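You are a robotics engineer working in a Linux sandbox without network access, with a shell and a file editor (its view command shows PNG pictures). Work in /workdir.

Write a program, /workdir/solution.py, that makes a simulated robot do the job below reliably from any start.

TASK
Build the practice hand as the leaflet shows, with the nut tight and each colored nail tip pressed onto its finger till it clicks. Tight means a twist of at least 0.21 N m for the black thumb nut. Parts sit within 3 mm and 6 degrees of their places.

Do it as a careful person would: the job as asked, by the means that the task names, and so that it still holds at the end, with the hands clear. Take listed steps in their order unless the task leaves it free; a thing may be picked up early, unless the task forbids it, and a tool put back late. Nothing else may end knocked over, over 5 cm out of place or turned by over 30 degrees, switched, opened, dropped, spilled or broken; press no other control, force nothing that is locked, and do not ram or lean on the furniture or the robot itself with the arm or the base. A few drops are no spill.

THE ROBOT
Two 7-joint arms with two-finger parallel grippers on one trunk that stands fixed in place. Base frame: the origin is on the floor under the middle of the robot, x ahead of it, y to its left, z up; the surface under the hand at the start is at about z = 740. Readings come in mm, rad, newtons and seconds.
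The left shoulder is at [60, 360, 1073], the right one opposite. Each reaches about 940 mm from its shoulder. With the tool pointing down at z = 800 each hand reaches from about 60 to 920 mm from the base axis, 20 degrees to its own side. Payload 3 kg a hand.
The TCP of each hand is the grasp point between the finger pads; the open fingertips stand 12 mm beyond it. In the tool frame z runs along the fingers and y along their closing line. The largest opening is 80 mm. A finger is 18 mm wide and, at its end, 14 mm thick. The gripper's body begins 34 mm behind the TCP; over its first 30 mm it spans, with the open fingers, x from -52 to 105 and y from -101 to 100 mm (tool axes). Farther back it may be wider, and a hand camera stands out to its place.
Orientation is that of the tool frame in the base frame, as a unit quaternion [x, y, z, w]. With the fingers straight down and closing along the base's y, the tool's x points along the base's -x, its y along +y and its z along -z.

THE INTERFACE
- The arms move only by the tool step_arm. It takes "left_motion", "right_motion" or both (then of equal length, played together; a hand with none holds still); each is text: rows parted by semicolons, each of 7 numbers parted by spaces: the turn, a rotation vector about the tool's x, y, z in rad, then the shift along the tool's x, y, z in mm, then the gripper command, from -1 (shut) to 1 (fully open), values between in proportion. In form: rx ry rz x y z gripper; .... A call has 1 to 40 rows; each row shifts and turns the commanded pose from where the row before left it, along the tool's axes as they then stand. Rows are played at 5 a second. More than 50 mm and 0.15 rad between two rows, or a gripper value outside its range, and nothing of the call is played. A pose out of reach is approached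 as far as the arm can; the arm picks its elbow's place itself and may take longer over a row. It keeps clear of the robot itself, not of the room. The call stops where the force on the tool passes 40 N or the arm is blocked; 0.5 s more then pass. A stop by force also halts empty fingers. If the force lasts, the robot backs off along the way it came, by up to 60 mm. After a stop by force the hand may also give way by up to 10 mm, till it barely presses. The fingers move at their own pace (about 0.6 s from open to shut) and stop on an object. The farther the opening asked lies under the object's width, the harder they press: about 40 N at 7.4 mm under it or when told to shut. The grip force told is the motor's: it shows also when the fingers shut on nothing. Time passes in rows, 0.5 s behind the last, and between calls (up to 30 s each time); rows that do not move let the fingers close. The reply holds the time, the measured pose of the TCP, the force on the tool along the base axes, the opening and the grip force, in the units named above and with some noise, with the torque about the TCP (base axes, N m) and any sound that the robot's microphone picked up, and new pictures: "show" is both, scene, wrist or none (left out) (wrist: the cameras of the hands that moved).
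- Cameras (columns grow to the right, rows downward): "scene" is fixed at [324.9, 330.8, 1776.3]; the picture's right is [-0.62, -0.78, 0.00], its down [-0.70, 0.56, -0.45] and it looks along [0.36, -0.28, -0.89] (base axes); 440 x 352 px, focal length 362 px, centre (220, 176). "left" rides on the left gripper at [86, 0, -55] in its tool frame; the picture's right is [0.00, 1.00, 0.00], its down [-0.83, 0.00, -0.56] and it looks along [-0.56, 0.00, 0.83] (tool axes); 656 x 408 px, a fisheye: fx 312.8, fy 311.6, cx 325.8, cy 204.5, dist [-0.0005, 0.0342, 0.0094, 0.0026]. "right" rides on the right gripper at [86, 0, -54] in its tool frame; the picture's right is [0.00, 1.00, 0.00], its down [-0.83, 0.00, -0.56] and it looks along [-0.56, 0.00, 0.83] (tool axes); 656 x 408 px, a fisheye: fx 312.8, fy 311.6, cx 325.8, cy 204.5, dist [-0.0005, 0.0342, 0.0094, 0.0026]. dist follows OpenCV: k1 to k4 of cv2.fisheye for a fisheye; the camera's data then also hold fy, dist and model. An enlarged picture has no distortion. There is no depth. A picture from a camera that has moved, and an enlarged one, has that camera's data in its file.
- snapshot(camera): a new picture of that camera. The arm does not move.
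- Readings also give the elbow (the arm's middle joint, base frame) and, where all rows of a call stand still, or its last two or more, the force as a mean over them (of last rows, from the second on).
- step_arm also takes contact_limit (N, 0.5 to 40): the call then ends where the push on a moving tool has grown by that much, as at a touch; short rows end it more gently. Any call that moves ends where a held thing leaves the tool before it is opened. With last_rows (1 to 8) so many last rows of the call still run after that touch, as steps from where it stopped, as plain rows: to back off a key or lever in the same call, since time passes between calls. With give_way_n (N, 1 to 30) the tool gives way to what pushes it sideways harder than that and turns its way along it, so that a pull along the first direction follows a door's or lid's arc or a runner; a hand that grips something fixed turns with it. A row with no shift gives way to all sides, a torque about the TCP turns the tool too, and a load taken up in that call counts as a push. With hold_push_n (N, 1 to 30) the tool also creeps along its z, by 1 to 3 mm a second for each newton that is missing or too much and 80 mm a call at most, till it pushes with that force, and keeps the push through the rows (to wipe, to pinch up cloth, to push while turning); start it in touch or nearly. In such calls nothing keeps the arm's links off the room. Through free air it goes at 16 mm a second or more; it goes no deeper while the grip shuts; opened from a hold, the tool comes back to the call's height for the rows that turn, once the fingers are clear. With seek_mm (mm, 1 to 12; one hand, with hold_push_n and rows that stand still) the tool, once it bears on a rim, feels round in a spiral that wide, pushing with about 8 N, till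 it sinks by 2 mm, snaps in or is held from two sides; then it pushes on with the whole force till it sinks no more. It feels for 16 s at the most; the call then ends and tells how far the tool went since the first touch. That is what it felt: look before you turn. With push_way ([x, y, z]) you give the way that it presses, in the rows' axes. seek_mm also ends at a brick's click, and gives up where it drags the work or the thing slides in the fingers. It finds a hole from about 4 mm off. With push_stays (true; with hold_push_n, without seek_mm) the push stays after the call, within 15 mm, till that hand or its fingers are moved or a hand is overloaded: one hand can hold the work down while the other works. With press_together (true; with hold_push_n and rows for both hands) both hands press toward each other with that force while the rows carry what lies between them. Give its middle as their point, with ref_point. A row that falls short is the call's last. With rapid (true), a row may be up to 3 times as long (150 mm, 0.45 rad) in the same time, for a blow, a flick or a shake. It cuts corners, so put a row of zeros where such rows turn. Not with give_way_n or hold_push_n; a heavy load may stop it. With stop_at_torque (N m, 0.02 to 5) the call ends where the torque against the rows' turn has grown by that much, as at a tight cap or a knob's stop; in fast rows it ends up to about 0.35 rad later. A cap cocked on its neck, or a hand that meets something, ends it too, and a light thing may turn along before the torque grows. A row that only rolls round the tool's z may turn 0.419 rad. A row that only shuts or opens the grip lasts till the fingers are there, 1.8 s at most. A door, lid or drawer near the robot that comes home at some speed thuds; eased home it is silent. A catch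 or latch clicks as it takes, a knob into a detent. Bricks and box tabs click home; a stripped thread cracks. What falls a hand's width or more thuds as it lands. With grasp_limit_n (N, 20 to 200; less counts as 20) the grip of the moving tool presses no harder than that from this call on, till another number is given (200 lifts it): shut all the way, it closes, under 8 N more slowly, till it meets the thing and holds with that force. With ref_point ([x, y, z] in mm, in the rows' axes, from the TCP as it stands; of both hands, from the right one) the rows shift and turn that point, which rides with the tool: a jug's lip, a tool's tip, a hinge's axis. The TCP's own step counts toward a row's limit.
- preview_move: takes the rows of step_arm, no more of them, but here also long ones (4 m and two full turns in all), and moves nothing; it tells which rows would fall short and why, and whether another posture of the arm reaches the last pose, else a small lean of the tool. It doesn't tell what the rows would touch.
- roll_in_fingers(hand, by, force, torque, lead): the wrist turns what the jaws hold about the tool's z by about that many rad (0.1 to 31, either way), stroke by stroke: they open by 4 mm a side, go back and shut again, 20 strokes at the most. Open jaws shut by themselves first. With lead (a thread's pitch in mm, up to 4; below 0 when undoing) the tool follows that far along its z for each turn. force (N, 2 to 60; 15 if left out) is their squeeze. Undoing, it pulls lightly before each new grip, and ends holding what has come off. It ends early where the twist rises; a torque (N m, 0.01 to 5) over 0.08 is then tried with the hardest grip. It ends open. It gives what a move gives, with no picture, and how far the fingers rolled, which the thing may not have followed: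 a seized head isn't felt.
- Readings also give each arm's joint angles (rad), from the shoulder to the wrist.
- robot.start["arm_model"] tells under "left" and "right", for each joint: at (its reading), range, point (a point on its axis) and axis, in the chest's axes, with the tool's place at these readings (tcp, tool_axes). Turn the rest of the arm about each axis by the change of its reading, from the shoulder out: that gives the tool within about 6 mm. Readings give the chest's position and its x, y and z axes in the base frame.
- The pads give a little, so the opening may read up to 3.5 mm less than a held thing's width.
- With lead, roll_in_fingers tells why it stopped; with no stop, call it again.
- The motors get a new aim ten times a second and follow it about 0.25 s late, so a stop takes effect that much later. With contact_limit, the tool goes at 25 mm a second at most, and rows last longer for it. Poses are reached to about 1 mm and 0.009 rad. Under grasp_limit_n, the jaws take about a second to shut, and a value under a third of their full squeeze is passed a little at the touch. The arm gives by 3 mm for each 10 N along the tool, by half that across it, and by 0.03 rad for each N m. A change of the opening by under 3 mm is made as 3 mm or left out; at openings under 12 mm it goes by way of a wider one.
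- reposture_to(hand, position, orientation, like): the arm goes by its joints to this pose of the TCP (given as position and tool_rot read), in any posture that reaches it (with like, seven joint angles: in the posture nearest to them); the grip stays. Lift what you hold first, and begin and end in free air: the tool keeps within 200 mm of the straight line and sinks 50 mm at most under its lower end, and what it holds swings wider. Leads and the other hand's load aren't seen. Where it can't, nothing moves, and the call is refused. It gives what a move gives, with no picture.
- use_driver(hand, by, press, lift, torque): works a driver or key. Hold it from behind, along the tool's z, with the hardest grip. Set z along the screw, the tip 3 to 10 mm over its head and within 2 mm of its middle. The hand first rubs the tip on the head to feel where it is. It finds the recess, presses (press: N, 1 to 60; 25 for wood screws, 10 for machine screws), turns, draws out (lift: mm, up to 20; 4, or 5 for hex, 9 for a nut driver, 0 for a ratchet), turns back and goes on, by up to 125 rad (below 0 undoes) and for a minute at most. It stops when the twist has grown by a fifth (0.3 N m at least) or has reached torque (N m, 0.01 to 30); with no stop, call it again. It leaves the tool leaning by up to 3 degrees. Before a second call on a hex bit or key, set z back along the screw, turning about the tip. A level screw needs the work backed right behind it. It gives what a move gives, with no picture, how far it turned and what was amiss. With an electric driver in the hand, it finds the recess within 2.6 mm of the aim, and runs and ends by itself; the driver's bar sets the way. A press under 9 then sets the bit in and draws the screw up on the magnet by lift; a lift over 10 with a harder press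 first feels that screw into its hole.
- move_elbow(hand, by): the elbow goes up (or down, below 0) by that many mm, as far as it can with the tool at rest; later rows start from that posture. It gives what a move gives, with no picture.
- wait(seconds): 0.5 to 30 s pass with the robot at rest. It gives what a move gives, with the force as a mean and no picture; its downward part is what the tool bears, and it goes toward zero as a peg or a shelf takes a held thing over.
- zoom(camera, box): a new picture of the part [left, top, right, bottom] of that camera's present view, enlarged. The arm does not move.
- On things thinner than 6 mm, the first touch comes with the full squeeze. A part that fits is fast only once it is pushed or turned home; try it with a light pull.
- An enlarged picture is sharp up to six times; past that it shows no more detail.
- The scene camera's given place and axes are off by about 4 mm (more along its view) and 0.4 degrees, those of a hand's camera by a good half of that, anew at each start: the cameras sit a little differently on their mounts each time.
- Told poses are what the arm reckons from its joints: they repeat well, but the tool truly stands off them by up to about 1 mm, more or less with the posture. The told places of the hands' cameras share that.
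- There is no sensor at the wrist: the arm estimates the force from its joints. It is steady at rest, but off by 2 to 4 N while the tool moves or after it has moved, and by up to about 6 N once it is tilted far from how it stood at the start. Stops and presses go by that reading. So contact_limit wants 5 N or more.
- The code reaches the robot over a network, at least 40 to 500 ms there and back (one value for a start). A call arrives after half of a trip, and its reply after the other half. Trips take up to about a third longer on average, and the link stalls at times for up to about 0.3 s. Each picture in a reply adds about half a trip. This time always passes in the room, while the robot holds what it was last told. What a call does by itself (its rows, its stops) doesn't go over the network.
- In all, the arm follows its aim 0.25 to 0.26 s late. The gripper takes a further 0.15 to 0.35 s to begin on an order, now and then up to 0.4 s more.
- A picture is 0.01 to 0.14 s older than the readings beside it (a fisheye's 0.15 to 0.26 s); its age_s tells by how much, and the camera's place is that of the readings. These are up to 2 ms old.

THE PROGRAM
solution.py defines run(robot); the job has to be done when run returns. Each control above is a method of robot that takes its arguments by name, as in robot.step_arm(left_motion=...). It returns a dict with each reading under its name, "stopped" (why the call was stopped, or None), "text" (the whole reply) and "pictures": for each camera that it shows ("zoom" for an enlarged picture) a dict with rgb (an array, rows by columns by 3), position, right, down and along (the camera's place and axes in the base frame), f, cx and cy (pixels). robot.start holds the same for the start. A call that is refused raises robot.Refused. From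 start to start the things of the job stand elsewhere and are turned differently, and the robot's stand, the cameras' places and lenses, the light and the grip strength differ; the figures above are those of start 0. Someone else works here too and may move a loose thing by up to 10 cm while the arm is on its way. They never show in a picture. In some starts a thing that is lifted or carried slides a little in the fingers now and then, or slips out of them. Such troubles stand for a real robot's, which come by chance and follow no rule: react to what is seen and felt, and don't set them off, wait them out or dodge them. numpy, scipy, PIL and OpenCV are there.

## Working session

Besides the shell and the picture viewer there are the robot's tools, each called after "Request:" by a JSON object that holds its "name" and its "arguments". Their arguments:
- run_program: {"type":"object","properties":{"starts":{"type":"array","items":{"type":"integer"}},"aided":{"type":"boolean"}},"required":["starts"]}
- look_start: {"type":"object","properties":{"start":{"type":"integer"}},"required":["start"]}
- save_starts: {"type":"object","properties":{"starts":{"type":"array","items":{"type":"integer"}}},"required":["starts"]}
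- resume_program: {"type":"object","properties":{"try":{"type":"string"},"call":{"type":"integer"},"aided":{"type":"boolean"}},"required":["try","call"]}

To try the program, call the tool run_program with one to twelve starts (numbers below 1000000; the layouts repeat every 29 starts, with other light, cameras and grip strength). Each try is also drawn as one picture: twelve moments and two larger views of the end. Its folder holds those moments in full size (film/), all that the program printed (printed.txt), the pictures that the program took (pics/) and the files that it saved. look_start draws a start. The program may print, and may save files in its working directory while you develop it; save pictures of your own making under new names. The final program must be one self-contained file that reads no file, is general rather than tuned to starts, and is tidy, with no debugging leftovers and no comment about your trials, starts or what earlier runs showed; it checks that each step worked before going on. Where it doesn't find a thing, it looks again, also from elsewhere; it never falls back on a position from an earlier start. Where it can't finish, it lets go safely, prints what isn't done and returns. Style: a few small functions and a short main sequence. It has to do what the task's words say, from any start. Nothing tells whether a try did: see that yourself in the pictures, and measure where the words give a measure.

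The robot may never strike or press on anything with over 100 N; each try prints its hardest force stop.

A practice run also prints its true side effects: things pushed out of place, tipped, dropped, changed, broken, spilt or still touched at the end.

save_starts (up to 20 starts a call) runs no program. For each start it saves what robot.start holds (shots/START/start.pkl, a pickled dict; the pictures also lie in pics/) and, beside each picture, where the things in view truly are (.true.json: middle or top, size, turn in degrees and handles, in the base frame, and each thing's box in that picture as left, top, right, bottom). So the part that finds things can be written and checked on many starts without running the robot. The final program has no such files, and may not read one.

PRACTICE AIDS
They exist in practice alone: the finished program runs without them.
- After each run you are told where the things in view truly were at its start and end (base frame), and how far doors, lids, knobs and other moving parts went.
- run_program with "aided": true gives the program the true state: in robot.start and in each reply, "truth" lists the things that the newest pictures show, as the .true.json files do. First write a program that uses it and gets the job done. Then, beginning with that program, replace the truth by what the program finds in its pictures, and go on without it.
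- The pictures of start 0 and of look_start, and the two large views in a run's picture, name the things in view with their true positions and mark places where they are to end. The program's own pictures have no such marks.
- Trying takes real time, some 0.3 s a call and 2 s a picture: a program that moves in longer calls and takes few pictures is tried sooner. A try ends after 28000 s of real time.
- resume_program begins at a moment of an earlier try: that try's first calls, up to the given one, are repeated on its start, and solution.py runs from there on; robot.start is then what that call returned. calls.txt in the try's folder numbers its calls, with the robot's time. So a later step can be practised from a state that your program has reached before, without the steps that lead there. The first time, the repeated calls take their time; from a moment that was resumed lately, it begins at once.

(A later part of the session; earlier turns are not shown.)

```bash
cd /workdir; cat src/c_fit.py src/d_spot.py src/e_arm.py
```

```text
# ---------------------------------------------------------------- fitting shapes to pictures

@dataclass(eq=False)
class Body:
    shape: Shape
    pose: np.ndarray
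    doubt: tuple = (0,) * 6   # how far the pose may be off, along and about its own axes
    support: float = 0        # share of its edges that the last fit found in the pictures


class View:
    """A picture from a hand's camera, which sits on the gripper as the body `mount` says."""

    def __init__(self, picture, tcp, mount):
        self.picture, self.mount = picture, mount
        axes = np.column_stack([picture[axis] for axis in ('right', 'down', 'along')])
        self.gripper = frame(*tcp)
        self.gripper[:3, :3] = Rotation.from_matrix(axes @ CAMERA[:3, :3].T).as_matrix()
        self.rgb = cv2.GaussianBlur(np.asarray(picture['rgb'], np.float32), (0, 0), 1)
        self.image = 1.6 * self.rgb - self.rgb.mean(2, keepdims=True)   # makes more of hue than of shadows
        self.colours = {}

    @property
    def camera(self):
        return self.gripper @ self.mount.pose

    def pixels(self, points):
        return project(self.picture, apply(inv(self.camera), points))

    def inside(self, pixels):
        return np.all((pixels > 6) & (pixels < np.array(self.image.shape[1::-1]) - 7), axis=-1)


def project(lens, points):
    """Pixels of points given in the camera's frame."""
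    flat = points[..., :2] / np.maximum(points[..., 2:], 1)
    if lens.get('model') == 'fisheye':
        radius = norm(flat, axis=-1, keepdims=True) + 1e-9
        angle = np.arctan(radius)
        flat = flat / radius * angle * np.polyval([*lens['dist'][::-1], 1], angle ** 2)
    return flat * (lens['f'], lens.get('fy', lens['f'])) + (lens['cx'] - .5, lens['cy'] - .5)


def hidden(points, eye, hull, margin):
    """Which points the convex hull, grown by the margin, hides from the eye."""
    height = points @ hull.equations[:, :3].T + hull.equations[:, 3] - margin
    slope = (eye - points) @ hull.equations[:, :3].T
    crossing = -height / np.where(abs(slope) < 1e-9, 1e-9, slope)
    return np.where(slope < 0, crossing, 0).max(1).clip(0) < np.where(slope >= 0, crossing, 1).min(1).clip(None, 1)


def edges(view, body, bodies):
    """Points along the body's visible edges and the edges' directions, in the body's frame."""
    eye = (inv(body.pose) @ view.camera)[:3, 3]
    pieces = [np.stack([line[:-1], line[1:]], 1) for line in body.shape.lines]
    for hull in body.shape.hulls[:len(body.shape.solids)]:
        lit = hull.equations @ [*eye, 1] > 0
        face, k = np.nonzero(lit[:, None] & ~lit[hull.neighbors])
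        pieces.append(hull.points[np.c_[hull.simplices[face, k - 1], hull.simplices[face, k - 2]]])
    ends = np.vstack(pieces)
    owner = np.repeat(np.arange(len(pieces)) - len(body.shape.lines), [len(piece) for piece in pieces])
    along = ends[:, 1] - ends[:, 0]
    span = norm(along, axis=1) / norm(ends.mean(1) - eye, axis=1) * view.picture['f'] + 1e-9
    marks = np.arange(3, span.sum(), 6)
    k = np.searchsorted(span.cumsum(), marks)
    points = ends[k, 1] - along[k] * ((span.cumsum()[k] - marks) / span[k])[:, None]
    seen = view.inside(view.pixels(apply(body.pose, points)))
    for other in bodies:
        across = inv(other.pose) @ body.pose
        for index, hull in enumerate(other.shape.hulls):
            own = (owner[k][seen, None] < 0) | (owner[k][seen, None] == index)
            margin = np.where(own, -.3, .1) if other is body else .7
            seen[seen] = ~hidden(apply(across, points[seen]), apply(across, eye), hull, margin)
    return points[seen], along[k][seen] / norm(along[k][seen], axis=1, keepdims=True)


def normals(view, body, points, along):
    pixels = view.pixels(apply(body.pose, points))
    way = view.pixels(apply(body.pose, points + .01 * along)) - pixels
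    return pixels, way[:, ::-1] * (-1, 1) / (norm(way, axis=1, keepdims=True) + 1e-12)


def sensitivity(view, pose, points):
    """How the pixels of points given in this pose's frame move with each of the pose's six numbers."""
    still = view.pixels(apply(pose, points))
    return np.stack([view.pixels(apply(pose @ frame(*step), points)) - still for step in np.eye(6) * .01], 2) / .01


def nearest_edges(view, pixels, normal, reach):
    """How far along each normal the picture has an edge; nan where it has none."""
    steps = np.arange(-reach - 2, reach + 3)
    strip = pixels[:, None] + normal[:, None] * steps[:, None]
    sideways = 2 * (normal[:, ::-1] * (-1, 1))[:, None]
    colour = sum(cv2.remap(view.image, (strip + k * sideways).astype(np.float32), None, cv2.INTER_LINEAR,
                           borderMode=cv2.BORDER_REPLICATE) for k in (-1, 0, 1)) / 3
    slope = norm(colour[:, 2:] - colour[:, :-2], axis=2) / 2
    peak = (slope[:, 1:-1] >= slope[:, 2:]) & (slope[:, 1:-1] >= slope[:, :-2])
    merit = np.sqrt(slope[:, 1:-1]) * peak * np.exp(-.5 * (steps[2:-2] / reach) ** 2)
    best = merit.argmax(1)
    a, b, c = (slope[np.arange(len(best)), best + k] for k in range(3))
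    offset = best - reach + np.clip(.5 * (a - c) / (a - 2 * b + c - 1e-9), -.5, .5)
    return np.where((merit.max(1) > 0) & (b > 1), offset, np.nan)


def search(view, body, bodies):
    """Moves the body, within its doubt, to where its edges lie best along the picture's."""
    slope = cv2.Sobel(view.image, -1, 1, 0) / 8 + 1j * cv2.Sobel(view.image, -1, 0, 1) / 8
    grain = (slope ** 2).sum(2)
    grain = np.dstack([grain.real, grain.imag]) / (abs(grain)[..., None] + 9)
    dice = np.random.default_rng(0)
    for share in (1, .4, .15):
        points, along = edges(view, body, bodies)
        if len(points) < 10:
            return
        keep = slice(None, None, len(points) // 250 + 1)
        pixels, normal = normals(view, body, points[keep], along[keep])
        tries = dice.normal(size=(4000, 6)) * body.doubt * share
        tries[0] = 0
        moves = np.einsum('pik,tk->tpi', sensitivity(view, body.pose, points[keep]), tries)
        blurred = cv2.GaussianBlur(grain, (0, 0), np.clip(moves.std() / 5, 1.5, 8))
        found = cv2.remap(blurred, (pixels + moves).astype(np.float32), None, cv2.INTER_LINEAR)
        wanted = (normal @ (1, 1j)) ** 2
        merit = found[..., 0] @ wanted.real + found[..., 1] @ wanted.imag
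        body.pose = body.pose @ frame(*tries[merit.argmax()])


def match(view, body, bodies, reach):
    """Linear equations for the body's pose and the camera's mount, in mm, with weights and the share that agrees."""
    points, along = edges(view, body, bodies)
    if len(points) < 10:
        return np.zeros((0, 12)), np.zeros(0), 1
    pixels, normal = normals(view, body, points, along)
    offset = nearest_edges(view, pixels, normal, reach)
    seen = apply(inv(view.camera) @ body.pose, points)
    moves = np.dstack([sensitivity(view, body.pose, points), -sensitivity(view, view.camera, seen)])
    mm = norm(seen, axis=1) / view.picture['f']
    return np.einsum('pi,pik->pk', normal, moves) * mm[:, None], offset * mm, mm.mean()


def fit(scenes, expected):
    """Refines all doubtful bodies in scenes of (view, bodies); expected holds their likely poses."""
    column = {body: slice(6 * k, 6 * k + 6) for k, body in enumerate(expected)}
    doubt = np.concatenate([body.doubt for body in expected]) + 1e-4
    for reach in (8, 5, 3, 3):
        rows, offsets, scales, weights, agree = [], [], [], [], {body: [] for body in expected}
        for view, bodies in scenes:
            for body in bodies:
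                if body in expected or view.mount in expected:
                    moves, offset, mm = match(view, body, bodies, reach)
                    found = np.isfinite(offset)
                    rows.append(np.zeros((found.sum(), len(doubt))))
                    for owner, part in ((body, moves[found, :6]), (view.mount, moves[found, 6:])):
                        if owner in expected:
                            rows[-1][:, column[owner]] = part
                    offsets.append(offset[found])
                    scales.append(np.full(found.sum(), max(reach / 4 * mm, .15)))
                    weights.append(np.full(found.sum(), 1500 / max(len(offset), 60)))
                    agree.get(body, []).extend(abs(offset) < max(1.2 * mm, .3))
        rows, offsets, scales, weights = map(np.concatenate, (rows, offsets, scales, weights))
        pull = np.concatenate([vector(inv(body.pose) @ pose) for body, pose in expected.items()])
        step = np.zeros(len(doubt))
        for _ in range(5):
            trusted = rows.T * (weights / (1 + ((offsets - rows @ step) / scales) ** 2))
            step = np.linalg.solve(trusted @ rows + np.diag(doubt ** -2), trusted @ offsets + pull / doubt ** 2)
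        for body in expected:
            body.pose = body.pose @ frame(*step[column[body]])
            body.support = np.mean(agree[body]) if len(agree[body]) >= 20 else 0


def locate(view, bodies):
    """Finds the doubtful ones among the bodies in one picture; the others only hide things."""
    expected = {body: body.pose for body in bodies if any(body.doubt)}
    for body in expected:
        search(view, body, bodies)
    fit([(view, bodies)], expected)


# ---------------------------------------------------------------- finding things by their colours

# Logarithms of brightness, red over green and blue over green, each against the table top's.
COLOURS = {'table': (-.05, 0, 0), 'white': (.4, .03, -.05), 'black': (-.9, .02, -.02), 'skin': (0, .27, -.23),
           'blue': (-.4, -.34, .43), 'green': (-.48, -.48, -.55), 'yellow': (-.12, .18, -1), 'red': (-.55, 1, -.05),
           'orange': (-.25, .54, -.7), 'pink': (.2, .29, .04), 'purple': (-.24, .26, .43), 'teal': (-.35, -.65, -.02)}
WORK_AREA = (340, 980), (-660, 740)


def colour_maps(view, table):
    """For each colour, how surely each pixel has it."""
    spots = view.pixels(grid(*WORK_AREA, table, 8))
    column, row = spots[view.inside(spots)].astype(int).T
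    logs = np.log(view.rgb + 2) - np.log(np.median(view.rgb[row, column], axis=0) + 2)
    tone = np.dstack([logs.mean(2), logs[..., 0] - logs[..., 1], logs[..., 2] - logs[..., 1]])
    odds = {name: 1 / (1 + (((tone - colour) / (.2, .08, .08)) ** 2).sum(2)) ** 3 for name, colour in COLOURS.items()}
    total = sum(odds.values())
    return {name: (odd / total).astype(np.float32) for name, odd in odds.items()}


def in_sight(view, points, bodies, margin):
    """Which of the points none of the bodies hides or holds."""
    seen = view.inside(view.pixels(points))
    for body in bodies:
        for hull in body.shape.hulls:
            back = inv(body.pose)
            seen[seen] = ~hidden(apply(back, points[seen]), apply(back, view.camera[:3, 3]), hull, margin)
    return seen


def spot(views, shape, height, bodies, area=WORK_AREA, yaws=range(0, 360, 4)):
    """Up to three (merit, level pose at this height) in which the shape's marks suit all the views, the best first."""
    anchor, cell, pad = shape.marks[0][1].mean(0), 2, 120
    xs, ys = (np.arange(low - pad * cell, high + pad * cell, cell) for low, high in area)
    ground = np.dstack([*np.meshgrid(xs, ys, indexing='ij'), np.full((len(xs), len(ys)), height + anchor[2])])
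    plans = np.ones((len(shape.marks), len(xs), len(ys)), np.float32)
    for view in views:
        pixels = view.pixels(ground).astype(np.float32)
        for plan, (colour, _) in zip(plans, shape.marks):
            chance = view.colours[colour.split()[-1]]
            chance = 1 - chance if colour.startswith('not') else chance
            plan *= cv2.remap(chance, pixels, None, cv2.INTER_LINEAR).clip(0) ** (1 / len(views))
    cells = np.random.default_rng(0).permutation(np.argwhere(plans[0][pad:-pad, pad:-pad] > .5) + pad)
    cells = cells[in_sight(views[0], ground[tuple(cells.T)], bodies, 0)][:12000]
    merits = np.ones((len(yaws), len(cells)))
    for merit, yaw in zip(merits, yaws):
        for plan, (_, points) in zip(plans, shape.marks):
            shifts = np.rint(apply(frame(rz=yaw), points - anchor)[:, :2] / cell).astype(int)
            merit *= plan.ravel()[(cells @ (len(ys), 1))[:, None] + shifts @ (len(ys), 1)].mean(1)
    found = []
    while len(found) < 3 and merits.max(initial=0) > .3:
        turn, best = np.unravel_index(merits.argmax(), merits.shape)
        found.append((merits.max(), frame(*ground[tuple(cells[best])], rz=yaws[turn]) @ frame(*-anchor)))
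        merits[:, norm(cells - cells[best], axis=1) * cell < 50] = 0
    return found


# ---------------------------------------------------------------- one arm

TIP = 12.3   # how far the jaws' tips stand beyond the TCP
GRIPPER_BODY = [box((-33, 33), (-101, 101), (34, 100)), box((-105, 52), (-26, 26), (34, 100)),
                box((-70, 70), (-70, 70), (100, 330))]


def jaw_boxes(opening):
    half = opening / 2
    return [piece * (1, side, 1) for side in (1, -1) for piece in (box((-9, 9), (half, half + 14.5), (-TIP, 8)),
                                                                   box((-11, 11), (half + 8, half + 38), (8, 34)))]


def collides(pose, opening, points, margin):
    """Whether any of the points lies within the margin of the gripper; the jaws get a third of it."""
    local = apply(inv(pose), points[norm(points[:, :2] - pose[:2, 3], axis=1) < 250])
    return any(np.all((local > piece.min(0) - gap) & (local < piece.max(0) + gap), axis=1).any()
               for pieces, gap in ((jaw_boxes(opening), margin / 3), (GRIPPER_BODY, margin)) for piece in pieces)


def lowest(pose, pieces):
    return apply(pose, np.vstack(pieces))[:, 2].min()


class Arm:
    def __init__(self, robot, side):
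        self.robot, self.side, self.reply = robot, side, robot.start
        self.outward = 1 if side == 'left' else -1
        self.shoulder = np.add(robot.start['chest position'], robot.start['arm_model'][side]['point'][0])
        self.mount = Body(Shape(), CAMERA)
        self.opening = 80
        self.held = None   # the part in the jaws, with its pose in the gripper's frame
        self.aim = None    # where the last move was to end, if it ran through
        self.heard = ''

    def read(self, name):
        return self.reply[f'{self.side}_{name}']

    @property
    def pose(self):
        tool = frame(*self.read('position'))
        tool[:3, :3] = Rotation.from_quat(self.read('tool_rot')).as_matrix()
        return tool @ TOOL

    def wrist_zero(self, pose):
        """The heading at this place in which the last joint is in the middle of its range."""
        x, y, _ = pose[:3, 3] - self.shoulder
        return np.degrees(np.arctan2(y, x)) - 45 * self.outward

    def spare_reach(self, pose):
        """How much farther the arm could stretch; negative also where the wrist cannot turn so."""
        if abs(wrap(heading(pose) - self.wrist_zero(pose))) > 155 or pose[1, 3] * self.outward < -260:
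            return -np.inf
        x, y, z = apply(inv(pose), self.shoulder)
        return 711 - np.hypot(np.hypot(x, y) - 88, z - 207)

    def stop(self, pose):
        """The pose as place, tilt and heading, with the heading inside the wrist's range."""
        yaw = self.wrist_zero(pose) + wrap(heading(pose) - self.wrist_zero(pose))
        return np.r_[vector(pose @ frame(rz=-yaw))[:5], yaw]

    def path(self, start, stops, step):
        """Poses row by row from the start through these stops."""
        for a, b in zip([self.stop(start), *stops], stops):
            count = int(np.ceil(max(norm((b - a)[:3]) / step, norm((b - a)[3:]) / 7) - .01))
            for stop in np.linspace(a, b, count + 1)[1:]:
                yield frame(*stop[:5]) @ frame(rz=stop[5])

    def play(self, rows, **options):
        """Plays rows of turns and shifts in the tool's axes; tells whether they ran to their end."""
        for first in range(0, len(rows), 40):
            text = ';'.join(' '.join(f'{value:.5f}' for value in (*row, self.opening / 40 - 1))
                            for row in rows[first:first + 40])
            self.reply = self.robot.step_arm(**{f'{self.side}_motion': text}, **options)
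            self.heard += self.reply.get('heard') or ''
            if self.reply['stopped']:
                break
        if self.held and (self.read('finger_force') < 5 or self.read('width') < 5):
            pose, self.held = self.pose @ self.held.pose, None
            raise Lost('it slipped out of the jaws', pose)
        return not self.reply['stopped']

    def move(self, *poses, step=40, onward=False, **options):
        """Goes through the poses; onward, it does not make up for what the last move fell short."""
        rows, here = [], self.aim if onward and self.aim is not None else self.pose
        for pose in self.path(here, [self.stop(pose) for pose in poses], step):
            shift = vector(inv(here @ TOOL) @ pose @ TOOL)
            rows.append([*np.radians(shift[3:]), *shift[:3]])
            here = pose
        through = self.play(rows + [[0] * 6], **options)
        self.aim = here if through else None
        return through

    def straighten(self):
        """Brings the elbow back over the shoulder if it has wandered round."""
        if abs(self.read('joint angles')[2]) > .6:
            log('ELBOW',self.side,self.read('elbow'),self.read('joint angles')) #D
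            with suppress(self.robot.Refused):
                self.reply = self.robot.reposture_to(hand=self.side, position=self.read('position'), orientation=self.read('tool_rot'),
                                                     like=self.robot.start[f'{self.side}_joint angles'])
            log('  now',self.read('elbow'),self.read('joint angles'),self.read('position'),self.reply['stopped']) #D

    def set_jaws(self, opening):
        self.opening = min(opening, 80)
        self.play([[0] * 6])

    def let_go(self, opening=0):
        """Opens the jaws, at least a little, and draws them back."""
        self.held = None
        self.set_jaws(max(opening, self.read('width') + 3.5))
        self.move(self.pose @ frame(z=40), step=6)

    def jaws(self):
        return Body(jaws_shape(self.read('width')), self.pose)

    def snapshot(self):
        return View(self.robot.snapshot(camera=self.side)['pictures'][self.side], self.read('position'), self.mount)

    def zoom(self, points=None):
        """An enlarged picture of these points, or of the middle of the view."""
        low, high = np.array([124., 0]), np.array([532., 408])
        if points is not None:
            pixels = project(self.robot.start['pictures'][self.side], apply(inv(self.pose @ self.mount.pose), points))
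            pixels = pixels.clip((60, 0), (596, 408))
            middle, half = (pixels.min(0) + pixels.max(0)) / 2, np.clip(np.ptp(pixels, axis=0).max() / 2 + 15, 50, 204)
            low, high = (middle - half).clip(0), np.minimum(middle + half, (656, 408))
        reply = self.robot.zoom(camera=self.side, box=[*map(float, low), *map(float, high)])
        return View(reply['pictures']['zoom'], self.read('position'), self.mount)
```

```bash
cd /workdir; cat src/f_bench.py src/i_main.py src/x_hooks.py src/y_full.py
```

```text
# ---------------------------------------------------------------- the bench: what lies where, and getting about

PARTS = ['palm', *FINGERS, 'cover', 'nut', *NAILS]
ROLLS = {**dict.fromkeys(FINGERS, range(0, 360, 45)), **dict.fromkeys(NAILS, (0, 180))}   # to try on a fallen part
LOOSE_HEIGHT = 30   # no loose part stands higher
OUTLOOKS = (0, 0), (110, -130), (-60, -60)   # shifts of the parked arms, to see the table from elsewhere


def centre(body):
    return apply(body.pose, body.shape.middle)


def outline(body):
    return apply(body.pose, body.shape.cloud)


def around(point, radius):
    return [(max(low, at - radius), min(high, at + radius)) for at, (low, high) in zip(point, WORK_AREA)]


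def likeliest(hits):
    return [pose for _, pose in sorted(hits, key=lambda hit: -hit[0])]


def turned(name, pose):
    """The pose, and others in its place with the headings that the part's colours leave open."""
    middle = SHAPES[name].middle
    turns = range(0, 360, 30) if name in NAILS else (0, -9, 9) if name in FINGERS else (0,)
    return [pose @ frame(*middle, rz=turn) @ frame(*-middle) for turn in turns]


def best_fit(view, shape, poses, doubt, others):
    """The body that suits the picture best when fitted from each of these poses, or None."""
    bodies = [Body(shape, pose, doubt) for pose in poses]
    for body in bodies:
        locate(view, [body, *others])
    return max(bodies, key=lambda body: body.support, default=None)


def socket_shows(view, nail):
    """Whether the picture has a dark hole where this nail tip's socket is."""
    pixels = (view.pixels(apply(nail.pose, circle(0, radius, 0))).astype(np.float32) for radius in (1.2, 4))
    hole, face = (cv2.remap(view.rgb, ring[None], None, cv2.INTER_LINEAR).mean() for ring in pixels)
    log('  socket %.2f'%(hole/face)) #D
    return hole < .75 * face


def fit_any_way_up(view, name, pose, others):
    shape, doubt = SHAPES[name], (2.5, 2.5, 2.5, 10, 6, 8 if name in NAILS else 4)
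    fits = [best_fit(view, shape, [start @ shape.rolled(roll) for start in turned(name, pose)], doubt, others)
            for roll in ROLLS.get(name, [0])]
    fits = [best_fit(view, shape, [part.pose], (1, 1, 2.5, 8, 3, 2), others) for part in fits]
    if name in NAILS:
        return fits[1] if socket_shows(view, fits[1]) else fits[0]
    return max(fits, key=lambda part: part.support)


def triangulate(part, first, second, twin, table):
    """Settles how far the part lies from the first view by its twin in the second; near the table, it lies on that."""
    if part.pose[2, 2] > np.cos(np.radians(4)):
        part.pose = frame(*centre(part), rz=heading(part.pose)) @ frame(*-part.shape.middle)
    eye, other_eye = first.camera[:3, 3], second.camera[:3, 3]
    sight = centre(part) - eye
    farther = np.linalg.lstsq(np.column_stack([sight, other_eye - centre(twin)]), other_eye - eye)[0][0] - 1
    gap = outline(part)[:, 2].min() + farther * sight[2] - table
    log('  gap %.1f'%gap,vector(inv(part.pose)@twin.pose)[3:]) #D
    part.pose = frame(*sight * (farther - (gap < 5) * gap / sight[2])) @ part.pose


class Bench:
    def __init__(self, robot):
        self.arms = [Arm(robot, 'left'), Arm(robot, 'right')]
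        self.table = 740
        self.placed = {}                  # the leaflet, the stand and the parts built in so far
        self.guesses = {}                 # where each loose part may lie, the likeliest pose first
        self.upset = set()                # the parts that may not stand upright
        self.clutter = np.zeros((0, 3))   # points just over the table where something lies

    def known(self, but=None):
        """The things in place, as bodies that a fit leaves where they are."""
        return [Body(body.shape, body.pose) for name, body in self.placed.items() if name != but]

    def assembly(self):
        """Points on the stand and all that is built on it."""
        return np.vstack([outline(body) for name, body in self.placed.items() if name != 'leaflet'])

    def anchor(self, view, hiders):
        """Moves the assembly to where this picture shows the stand: an arm's errors differ from posture to posture."""
        stand = Body(SHAPES['stand'], self.placed['stand'].pose, (1.5, 1.5, 1.5, .01, .01, .4))
        locate(view, [stand, *hiders, *self.known('stand')])
        change = stand.pose @ inv(self.placed['stand'].pose)
        for name in set(self.placed) - {'leaflet'} if stand.support > .6 else ():
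            self.placed[name].pose = change @ self.placed[name].pose

    def headroom(self, arm, pose, points):
        """How far the gripper has to rise from this pose for it and its load to pass over what is under them."""
        lifts = [0]
        for piece in (*jaw_boxes(arm.opening), *GRIPPER_BODY, *([outline(arm.held)] if arm.held else [])):
            corners = apply(pose, piece)
            low, high = corners.min(0), corners.max(0)
            under = np.all((points[:, :2] > low[:2] - 25) & (points[:, :2] < high[:2] + 25), axis=1)
            lifts.append(points[under, 2].max(initial=self.table + LOOSE_HEIGHT) + 10 - low[2])
        return max(lifts)

    def cramped(self, arm, places):
        """How far these places are too near the leaflet, or too far from the shoulder, to turn the gripper freely."""
        ahead = apply(inv(self.placed['leaflet'].pose), places)
        return np.maximum(ahead[:, 0] - ahead[:, 2] / 2 + 105, norm((places - arm.shoulder)[:, :2], axis=1) - 780)

    def detour(self, arm, start, end):
        """Stops on a way that takes the load over as little but bare table as it can."""
        corners = np.array([start[:2], end[:2], (400, -550), (800, 550)])
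        stops = np.vstack([start[:3], end[:3], grid(*zip(corners.min(0), corners.max(0)), start[2], 25)])
        things = np.vstack([self.clutter, self.assembly()])
        busy = KDTree(things[:, :2]).query(stops[:, :2])[0] < np.ptp(arm.held.shape.cloud[:, 0]) / 3 + 20
        cost, lengths = 1 + 5 * busy + 50 * (self.cramped(arm, stops) > 0), distance_matrix(stops[:, :2], stops[:, :2]) + .01
        _, onward = dijkstra(lengths * (lengths < 60) * (cost + cost[:, None]), indices=1, return_predecessors=True)
        way = [0]
        while way[-1] != 1:
            way.append(onward[way[-1]])
        return [np.r_[stops[k, :2], stop[2:]] for k, stop in zip(way, np.linspace(start, end, len(way)))]

    def travel(self, arm, goal):
        """Takes the gripper over everything to the goal."""
        for other in self.arms:
            if other is not arm:
                self.park(other)
        ends = [arm.stop(arm.pose), arm.stop(goal)]
        for end in ends:
            end[0] -= np.clip(self.cramped(arm, end[None, :3])[0], 0, 200)
        step, points = 20 if arm.held else 40, self.assembly()
        route = [arm.pose, *arm.path(arm.pose, [*(self.detour(arm, *ends) if arm.held else ends), arm.stop(goal)], step)]
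        if not arm.move(*(raised(pose, self.headroom(arm, pose, points)) for pose in route), goal, step=step + 5):
            raise Lost(f'the {arm.side} arm was stopped on its way')

    def park(self, arm, shift=(0, 0)):
        home = frame(460 + shift[0], (420 + shift[1]) * arm.outward, self.table + 350)
        if norm(arm.pose[:3, 3] - home[:3, 3]) > 20:
            up = raised(arm.pose, max(0, self.table + 150 - arm.pose[2, 3]))
            arm.move(up, frame(min(0, 660 - up[0, 3])) @ up, home, step=48)
            arm.straighten()

    def look(self, arm):
        view = arm.snapshot()
        view.colours = colour_maps(view, self.table)
        return view

    def note_clutter(self, view, area, bodies):
        points = grid(*area, self.table + 9, 3)
        points = points[in_sight(view, points, bodies, 3)]
        column, row = view.pixels(points).round().astype(int).T
        low, high = np.transpose(area)
        outside = np.any((self.clutter[:, :2] < low) | (self.clutter[:, :2] > high), axis=1)
        self.clutter = np.vstack([self.clutter[outside], points[view.colours['table'][row, column] < .2]])

    def survey(self, shift):
        """Looks over the table with both hands' cameras, and tells whether the stand and the leaflet are known."""
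        for arm in self.arms:
            self.park(arm, shift)
        looks = [(self.look(arm), arm.jaws()) for arm in self.arms]
        for name, height, yaws, doubt in (('leaflet', 0, range(-36, 37, 3), (4, 15, .1, .1, .3, 2)),
                                          ('stand', STAND_HEIGHT, range(0, 360, 4), (5, 7, 1, .01, .01, 2))):
            if name not in self.placed:
                fits = [best_fit(view, SHAPES[name], [pose], doubt, [jaws]) for view, jaws in looks
                        for _, pose in spot([view], SHAPES[name], self.table + height, self.known(), yaws=yaws)]
                best = max(fits, key=lambda body: body.support, default=None)
                if best is None or best.support < .7:
                    return False
                self.placed[name] = best
        for name in set(PARTS) - set(self.placed):
            height = self.table + POST_HEIGHT * (name in NAILS)
            self.guesses[name] = likeliest(hit for view, jaws in looks
                                           for hit in spot([view], SHAPES[name], height, [jaws, *self.known()]))
        for (view, jaws), side in zip(looks, ((0, WORK_AREA[1][1]), (WORK_AREA[1][0], 0))):
            self.note_clutter(view, (WORK_AREA[0], side), [jaws, *self.known()])
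        return True

    def calibrate(self, arm, turn):
        """Finds how the camera sits on the gripper, from the jaws and from the stand seen from two sides."""
        stand, scenes = self.placed['stand'], []
        arm.mount.pose = CAMERA
        for yaw, opening in ((0, 80), (-120 * arm.outward, 40)):
            arm.opening = opening
            self.travel(arm, frame(*apply(stand.pose, (-40, 10, 120)), rz=yaw + turn * arm.outward))
            view, jaws = arm.zoom(), arm.jaws()
            seen = Body(jaws.shape, view.gripper, (2.5, 2.5, 2.5, 0, 0, 0))
            locate(view, [seen])
            arm.mount.pose = inv(seen.pose) @ view.camera
            jaws.pose, stand.doubt = view.gripper, (3, 3, 2, .01, .01, 1)
            locate(view, [stand, jaws])
            scenes.append((view, [stand, jaws]))
        arm.mount.doubt = (3, 3, 3, .25, .25, .25)
        for _ in range(2):
            fit(scenes, {stand: stand.pose, arm.mount: CAMERA})
        self.table = stand.pose[2, 3] - STAND_HEIGHT
        log('cal',arm.side,vector(inv(CAMERA)@arm.mount.pose),vector(stand.pose),stand.support,seen.support) #D
        return min(stand.support, seen.support) > .6

    def vantage(self, point):
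        """Takes the nearer arm to where its camera looks down on the point."""
        arm = min(self.arms, key=lambda arm: norm(point[:2] - arm.shoulder[:2]))
        way = (arm.shoulder - point) * (1, 1, 0) / norm((arm.shoulder - point)[:2])
        for back in range(0, 200, 15):
            pose = frame(*back * way) @ frame(point[0] - 25, point[1], self.table + 150)
            if arm.spare_reach(pose) > 0 and not collides(pose, 80, outline(self.placed['leaflet']), 20):
                break
        arm.opening = 80
        self.travel(arm, pose)
        return arm

    def inspect(self, name, guess):
        """Looks from near by for a part that stands upright round where it was thought to be."""
        shape, point = SHAPES[name], apply(guess, SHAPES[name].middle)
        arm = self.vantage(point)
        view, area, others = self.look(arm), around(point, 130), [arm.jaws(), *self.known()]
        for _, pose in spot([view], shape, guess[2, 3], others, area)[:2]:
            near = arm.zoom(apply(pose, shape.cloud))
            part = best_fit(near, shape, turned(name, pose), (2, 2, .5, .01, .01, 8 if name in NAILS else 3), others)
            if part.support > (.85 if name in NAILS else .6):
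                self.note_clutter(view, area, [part, *others])
                return part
        return None

    def examine(self, name, guess):
        """Looks from two places for a part that may have fallen and lie any way up on anything."""
        shape, point = SHAPES[name], apply(guess, SHAPES[name].middle)
        arm = self.vantage(point)
        first, views, area = arm.pose, [self.look(arm)], around(point, 130)
        arm.move(frame(y=np.copysign(75, arm.shoulder[1] - first[1, 3])) @ first)
        views.append(self.look(arm))
        plain = [copy(view) for view in views]
        for view in plain:
            view.colours = {**view.colours, 'table': 1 - view.colours[shape.marks[0][0]]}
        poses = likeliest(hit for height in range(0, 56, 6) for hit in spot(plain, shape, self.table + height, self.known(), area))
        others, fits = [arm.jaws(), *self.known()], []
        while poses and len(fits) < 3 and all(part.support < .75 for part, _ in fits):
            near = arm.zoom(apply(poses[0], shape.cloud))
            fits.append((fit_any_way_up(near, name, poses[0], others), near))
            poses = [pose for pose in poses if norm(pose[:2, 3] - poses[0][:2, 3]) > 25]
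        part, near = max(fits, key=lambda pair: pair[0].support, default=(None, None))
        if part is None or part.support < .55:
            return None
        arm.move(first)
        again, twin = arm.zoom(outline(part)), Body(shape, part.pose, (4, 4, 4, 2, 2, 2))
        locate(again, [twin, arm.jaws(), *self.known()])
        if twin.support < .45:
            return None
        triangulate(part, near, again, twin, self.table)
        log('EXAMINE',name,vector(part.pose),'sup %.2f %.2f'%(part.support,twin.support)); truth(name,part.pose) #D
        self.note_clutter(views[0], area, [part, arm.jaws(), *self.known()])
        return part

    def find(self, name):
        for shift in (None, *OUTLOOKS):
            if shift is not None:
                self.survey(shift)
                self.guesses[name].append(self.placed['stand'].pose @ frame(-50))
                self.upset.add(name)
            while self.guesses[name]:
                part = (self.examine if name in self.upset else self.inspect)(name, self.guesses[name].pop(0))
                if part:
                    self.guesses[name].insert(0, part.pose)
                    return part
        raise Failed('it is nowhere to be seen')


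# ---------------------------------------------------------------- the job

def insist(step, bench, name):
    """Does a step with a part, and starts it over whenever the part gets lost on the way."""
    log('=====',step.__name__,name) #D
    _TAG[0]=name #D
    for _ in range(12):
        try:
            for arm in bench.arms:
                if arm.held:
                    set_aside(bench, arm, name)
            return step(bench, name)
        except Lost as trouble:
            reason, *whereabouts = trouble.args
            print(f'{name}: {reason}; looking for it again')
            log('LOST',name,reason) #D
            bench.guesses[name][:0] = whereabouts
            bench.upset.add(name)
    raise Failed('it gets lost again and again')


def prepare(bench):
    """Finds what lies where and how the cameras sit, and clears the gap behind the stand."""
    if not any(bench.survey(shift) for shift in OUTLOOKS):
        raise Failed('the stand or the leaflet is nowhere to be seen')
    for arm in reversed(bench.arms):
        if not any(bench.calibrate(arm, turn) for turn in (0, 25, -20)):
            raise Failed(f'the {arm.side} camera does not make out the stand')
    dump(bench,'cal') #D
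    for name in PARTS[:-len(NAILS)]:
        with suppress(Failed):
            insist(fetch_out, bench, name)


def withdraw(bench):
    """Lays down whatever is still in the jaws and takes both arms away."""
    for arm in bench.arms:
        if arm.held:
            with suppress(Failed, Lost):
                set_aside(bench, arm, next(name for name in PARTS if SHAPES[name] is arm.held.shape))
    for arm in bench.arms:
        bench.park(arm)


def run(robot):
    bench = Bench(robot)
    try:
        prepare(bench)
        for name in PARTS:
            insist(build_in, bench, name)
            dump(bench,name) #D
        print('The hand is built.')
    except (Failed, Lost, robot.Refused) as trouble:
        log('EXC',tb()) #D
        print('Not done:', ', '.join(name for name in PARTS if name not in bench.placed), '-', trouble.args[0])
    finally:
        _end(bench) #D
        withdraw(bench)


# ======== dev hooks
import sys, pickle, time, traceback
np.set_printoptions(precision=2,suppress=True,linewidth=220)
_LOG=open('log.txt','a'); _N=[0,0]; _TAG=['']
def log(*a): print('[%d]'%_N[1],*a,file=_LOG,flush=True)
def _name(b): return next((k for k,s in SHAPES.items() if s is b.shape),'jaws' if b.shape.lines else 'mount')
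_locate=locate
def note(view,bodies,before=None):
    if not hasattr(view,'n'):
        _N[0]+=1; view.n=_N[0]; view.fits=[]; p=view.picture
        cv2.imwrite('v%03d.png'%view.n,np.asarray(p['rgb'])[:,:,::-1])
    view.fits.append([(_name(b),p0,b.pose,b.doubt,b.support,abs(b.shape.lines[0][0,1])*2-19.2 if _name(b)=='jaws' else 0) for b,p0 in zip(bodies,before or [b.pose for b in bodies])])
    pickle.dump(dict(pic={k:v for k,v in view.picture.items() if k!='rgb'},gripper=view.gripper,mount=view.mount.pose,fits=view.fits,tag=_TAG[0]),open('v%03d.pkl'%view.n,'wb'))
_Q=[0]
def locate(view,bodies):
    before=[b.pose for b in bodies]; _locate(view,bodies); note(view,bodies,before)
    if not _Q[0]:
      for b,p0 in zip(bodies,before):
        if any(b.doubt): log('  fit v%d'%view.n,_name(b),'moved',vector(inv(p0)@b.pose),'at',vector(b.pose),'sup %.2f'%b.support)
_best_fit=best_fit
def best_fit(view,shape,poses,doubt,others):
    _Q[0]=1; b=_best_fit(view,shape,poses,doubt,others); _Q[0]=0
    if b: note(view,[b,*others]); log('  best v%d'%view.n,_name(b),'of',len(poses),'at',vector(b.pose),'sup %.2f'%b.support)
    return b
_TR={}
_TN={'palm':'practice hand palm','cover':'practice hand cover','nut':'black thumb nut','thumb':'practice thumb',**{k:'practice %s finger'%k for k in('index','middle','ring','little')},**{c:c+' nail tip' for c in NAILS}}
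def truth(name,pose):
    t=_TR.get(_TN[name])
    if t:
        s=SHAPES[name]; V=np.vstack(s.solids+s.blocks); c=apply(pose,(V.min(0)+V.max(0))/2)
        log('   TRUTH',name,'mine-true',c-t['centre'],'yaw %.1f'%wrap(heading(pose)-t['yaw']-90),'tilt',t['tilt'],'true',t['centre'],t['yaw'],t['foot_top_z'])
class Spy:
    def __init__(s,r): s.r=r; s.start=r.start; s.Refused=r.Refused
    def __getattr__(s,k):
        def f(**kw):
            out=getattr(s.r,k)(**kw); _N[1]+=1
            for t in out.get('truth') or []: _TR[t['name']]=t
            h='left' if 'left_motion' in kw or kw.get('hand')=='left' else 'right'
            if k in('step_arm','roll_in_fingers'):
                extra={a:b for a,b in out.items() if not a.startswith(('left','right','chest','pictures','text','time_s','stopped','stops so','truth'))}
                opt={a:b for a,b in kw.items() if 'motion' not in a}
                if out['stopped'] or opt or extra or 'sound' in out['text'] or 'heard' in out['text']: log('   ',k,h,opt,'t',out['time_s'],out[h+'_position'],'F',out[h+'_force'],'w',out[h+'_width'],'STOP',out['stopped'],extra)
                s.last=out
            with open('texts.txt','a') as t: print('[%d]'%_N[1],k,{a:str(b)[:60] for a,b in kw.items()},'\n',out.get('text','') if k!='zoom' else '',file=t)
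            return out
        return f
def dump(bench,tag):
    pickle.dump(dict(table=bench.table,placed={k:b.pose for k,b in bench.placed.items()},guesses=bench.guesses,clutter=bench.clutter,arms=[(a.mount.pose,a.opening,a.held and (_name(a.held),a.held.pose)) for a in bench.arms]),open('state_%s.pkl'%tag,'wb')); log('STATE',tag)
def restore(bench,f):
    s=pickle.load(open(f,'rb')); bench.table=s['table']; bench.placed={k:Body(SHAPES[k],p) for k,p in s['placed'].items()}; bench.guesses=s['guesses']; bench.clutter=s['clutter']
    for a,(m,o,h) in zip(bench.arms,s['arms']): a.mount.pose=m; a.opening=o; a.held=h and Body(SHAPES[h[0]],h[1])
def resumed(robot,state,start):
    spy=Spy(robot); s0=pickle.load(open('/workdir/shots/%d/start.pkl'%start,'rb')); spy.start={**s0,**{k:v for k,v in robot.start.items() if k not in('pictures','arm_model')}}
    bench=Bench(spy); restore(bench,'/workdir/runs/'+state); return spy,bench
def save(view,tag):
    _TAG[0]=tag; view.n=_N[0]=_N[0]+1; p=view.picture
    cv2.imwrite('v%03d.png'%view.n,np.asarray(p['rgb'])[:,:,::-1])
    pickle.dump(dict(pic={k:v for k,v in p.items() if k!='rgb'},gripper=view.gripper,mount=view.mount.pose,fits=[[]],tag=tag),open('v%03d.pkl'%view.n,'wb')); view.fits=[]
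def tb():
    e=sys.exc_info(); return repr(e[1])[:120]+' @ '+' > '.join('%s:%d'%(f.name,f.lineno) for f in traceback.extract_tb(e[2]))
_run=run
def _end(bench):
    if 'pink' in bench.placed: log('DONE')
def run(robot):
    try: _run(Spy(robot))
    except Exception: log('CRASH',tb()); raise
```

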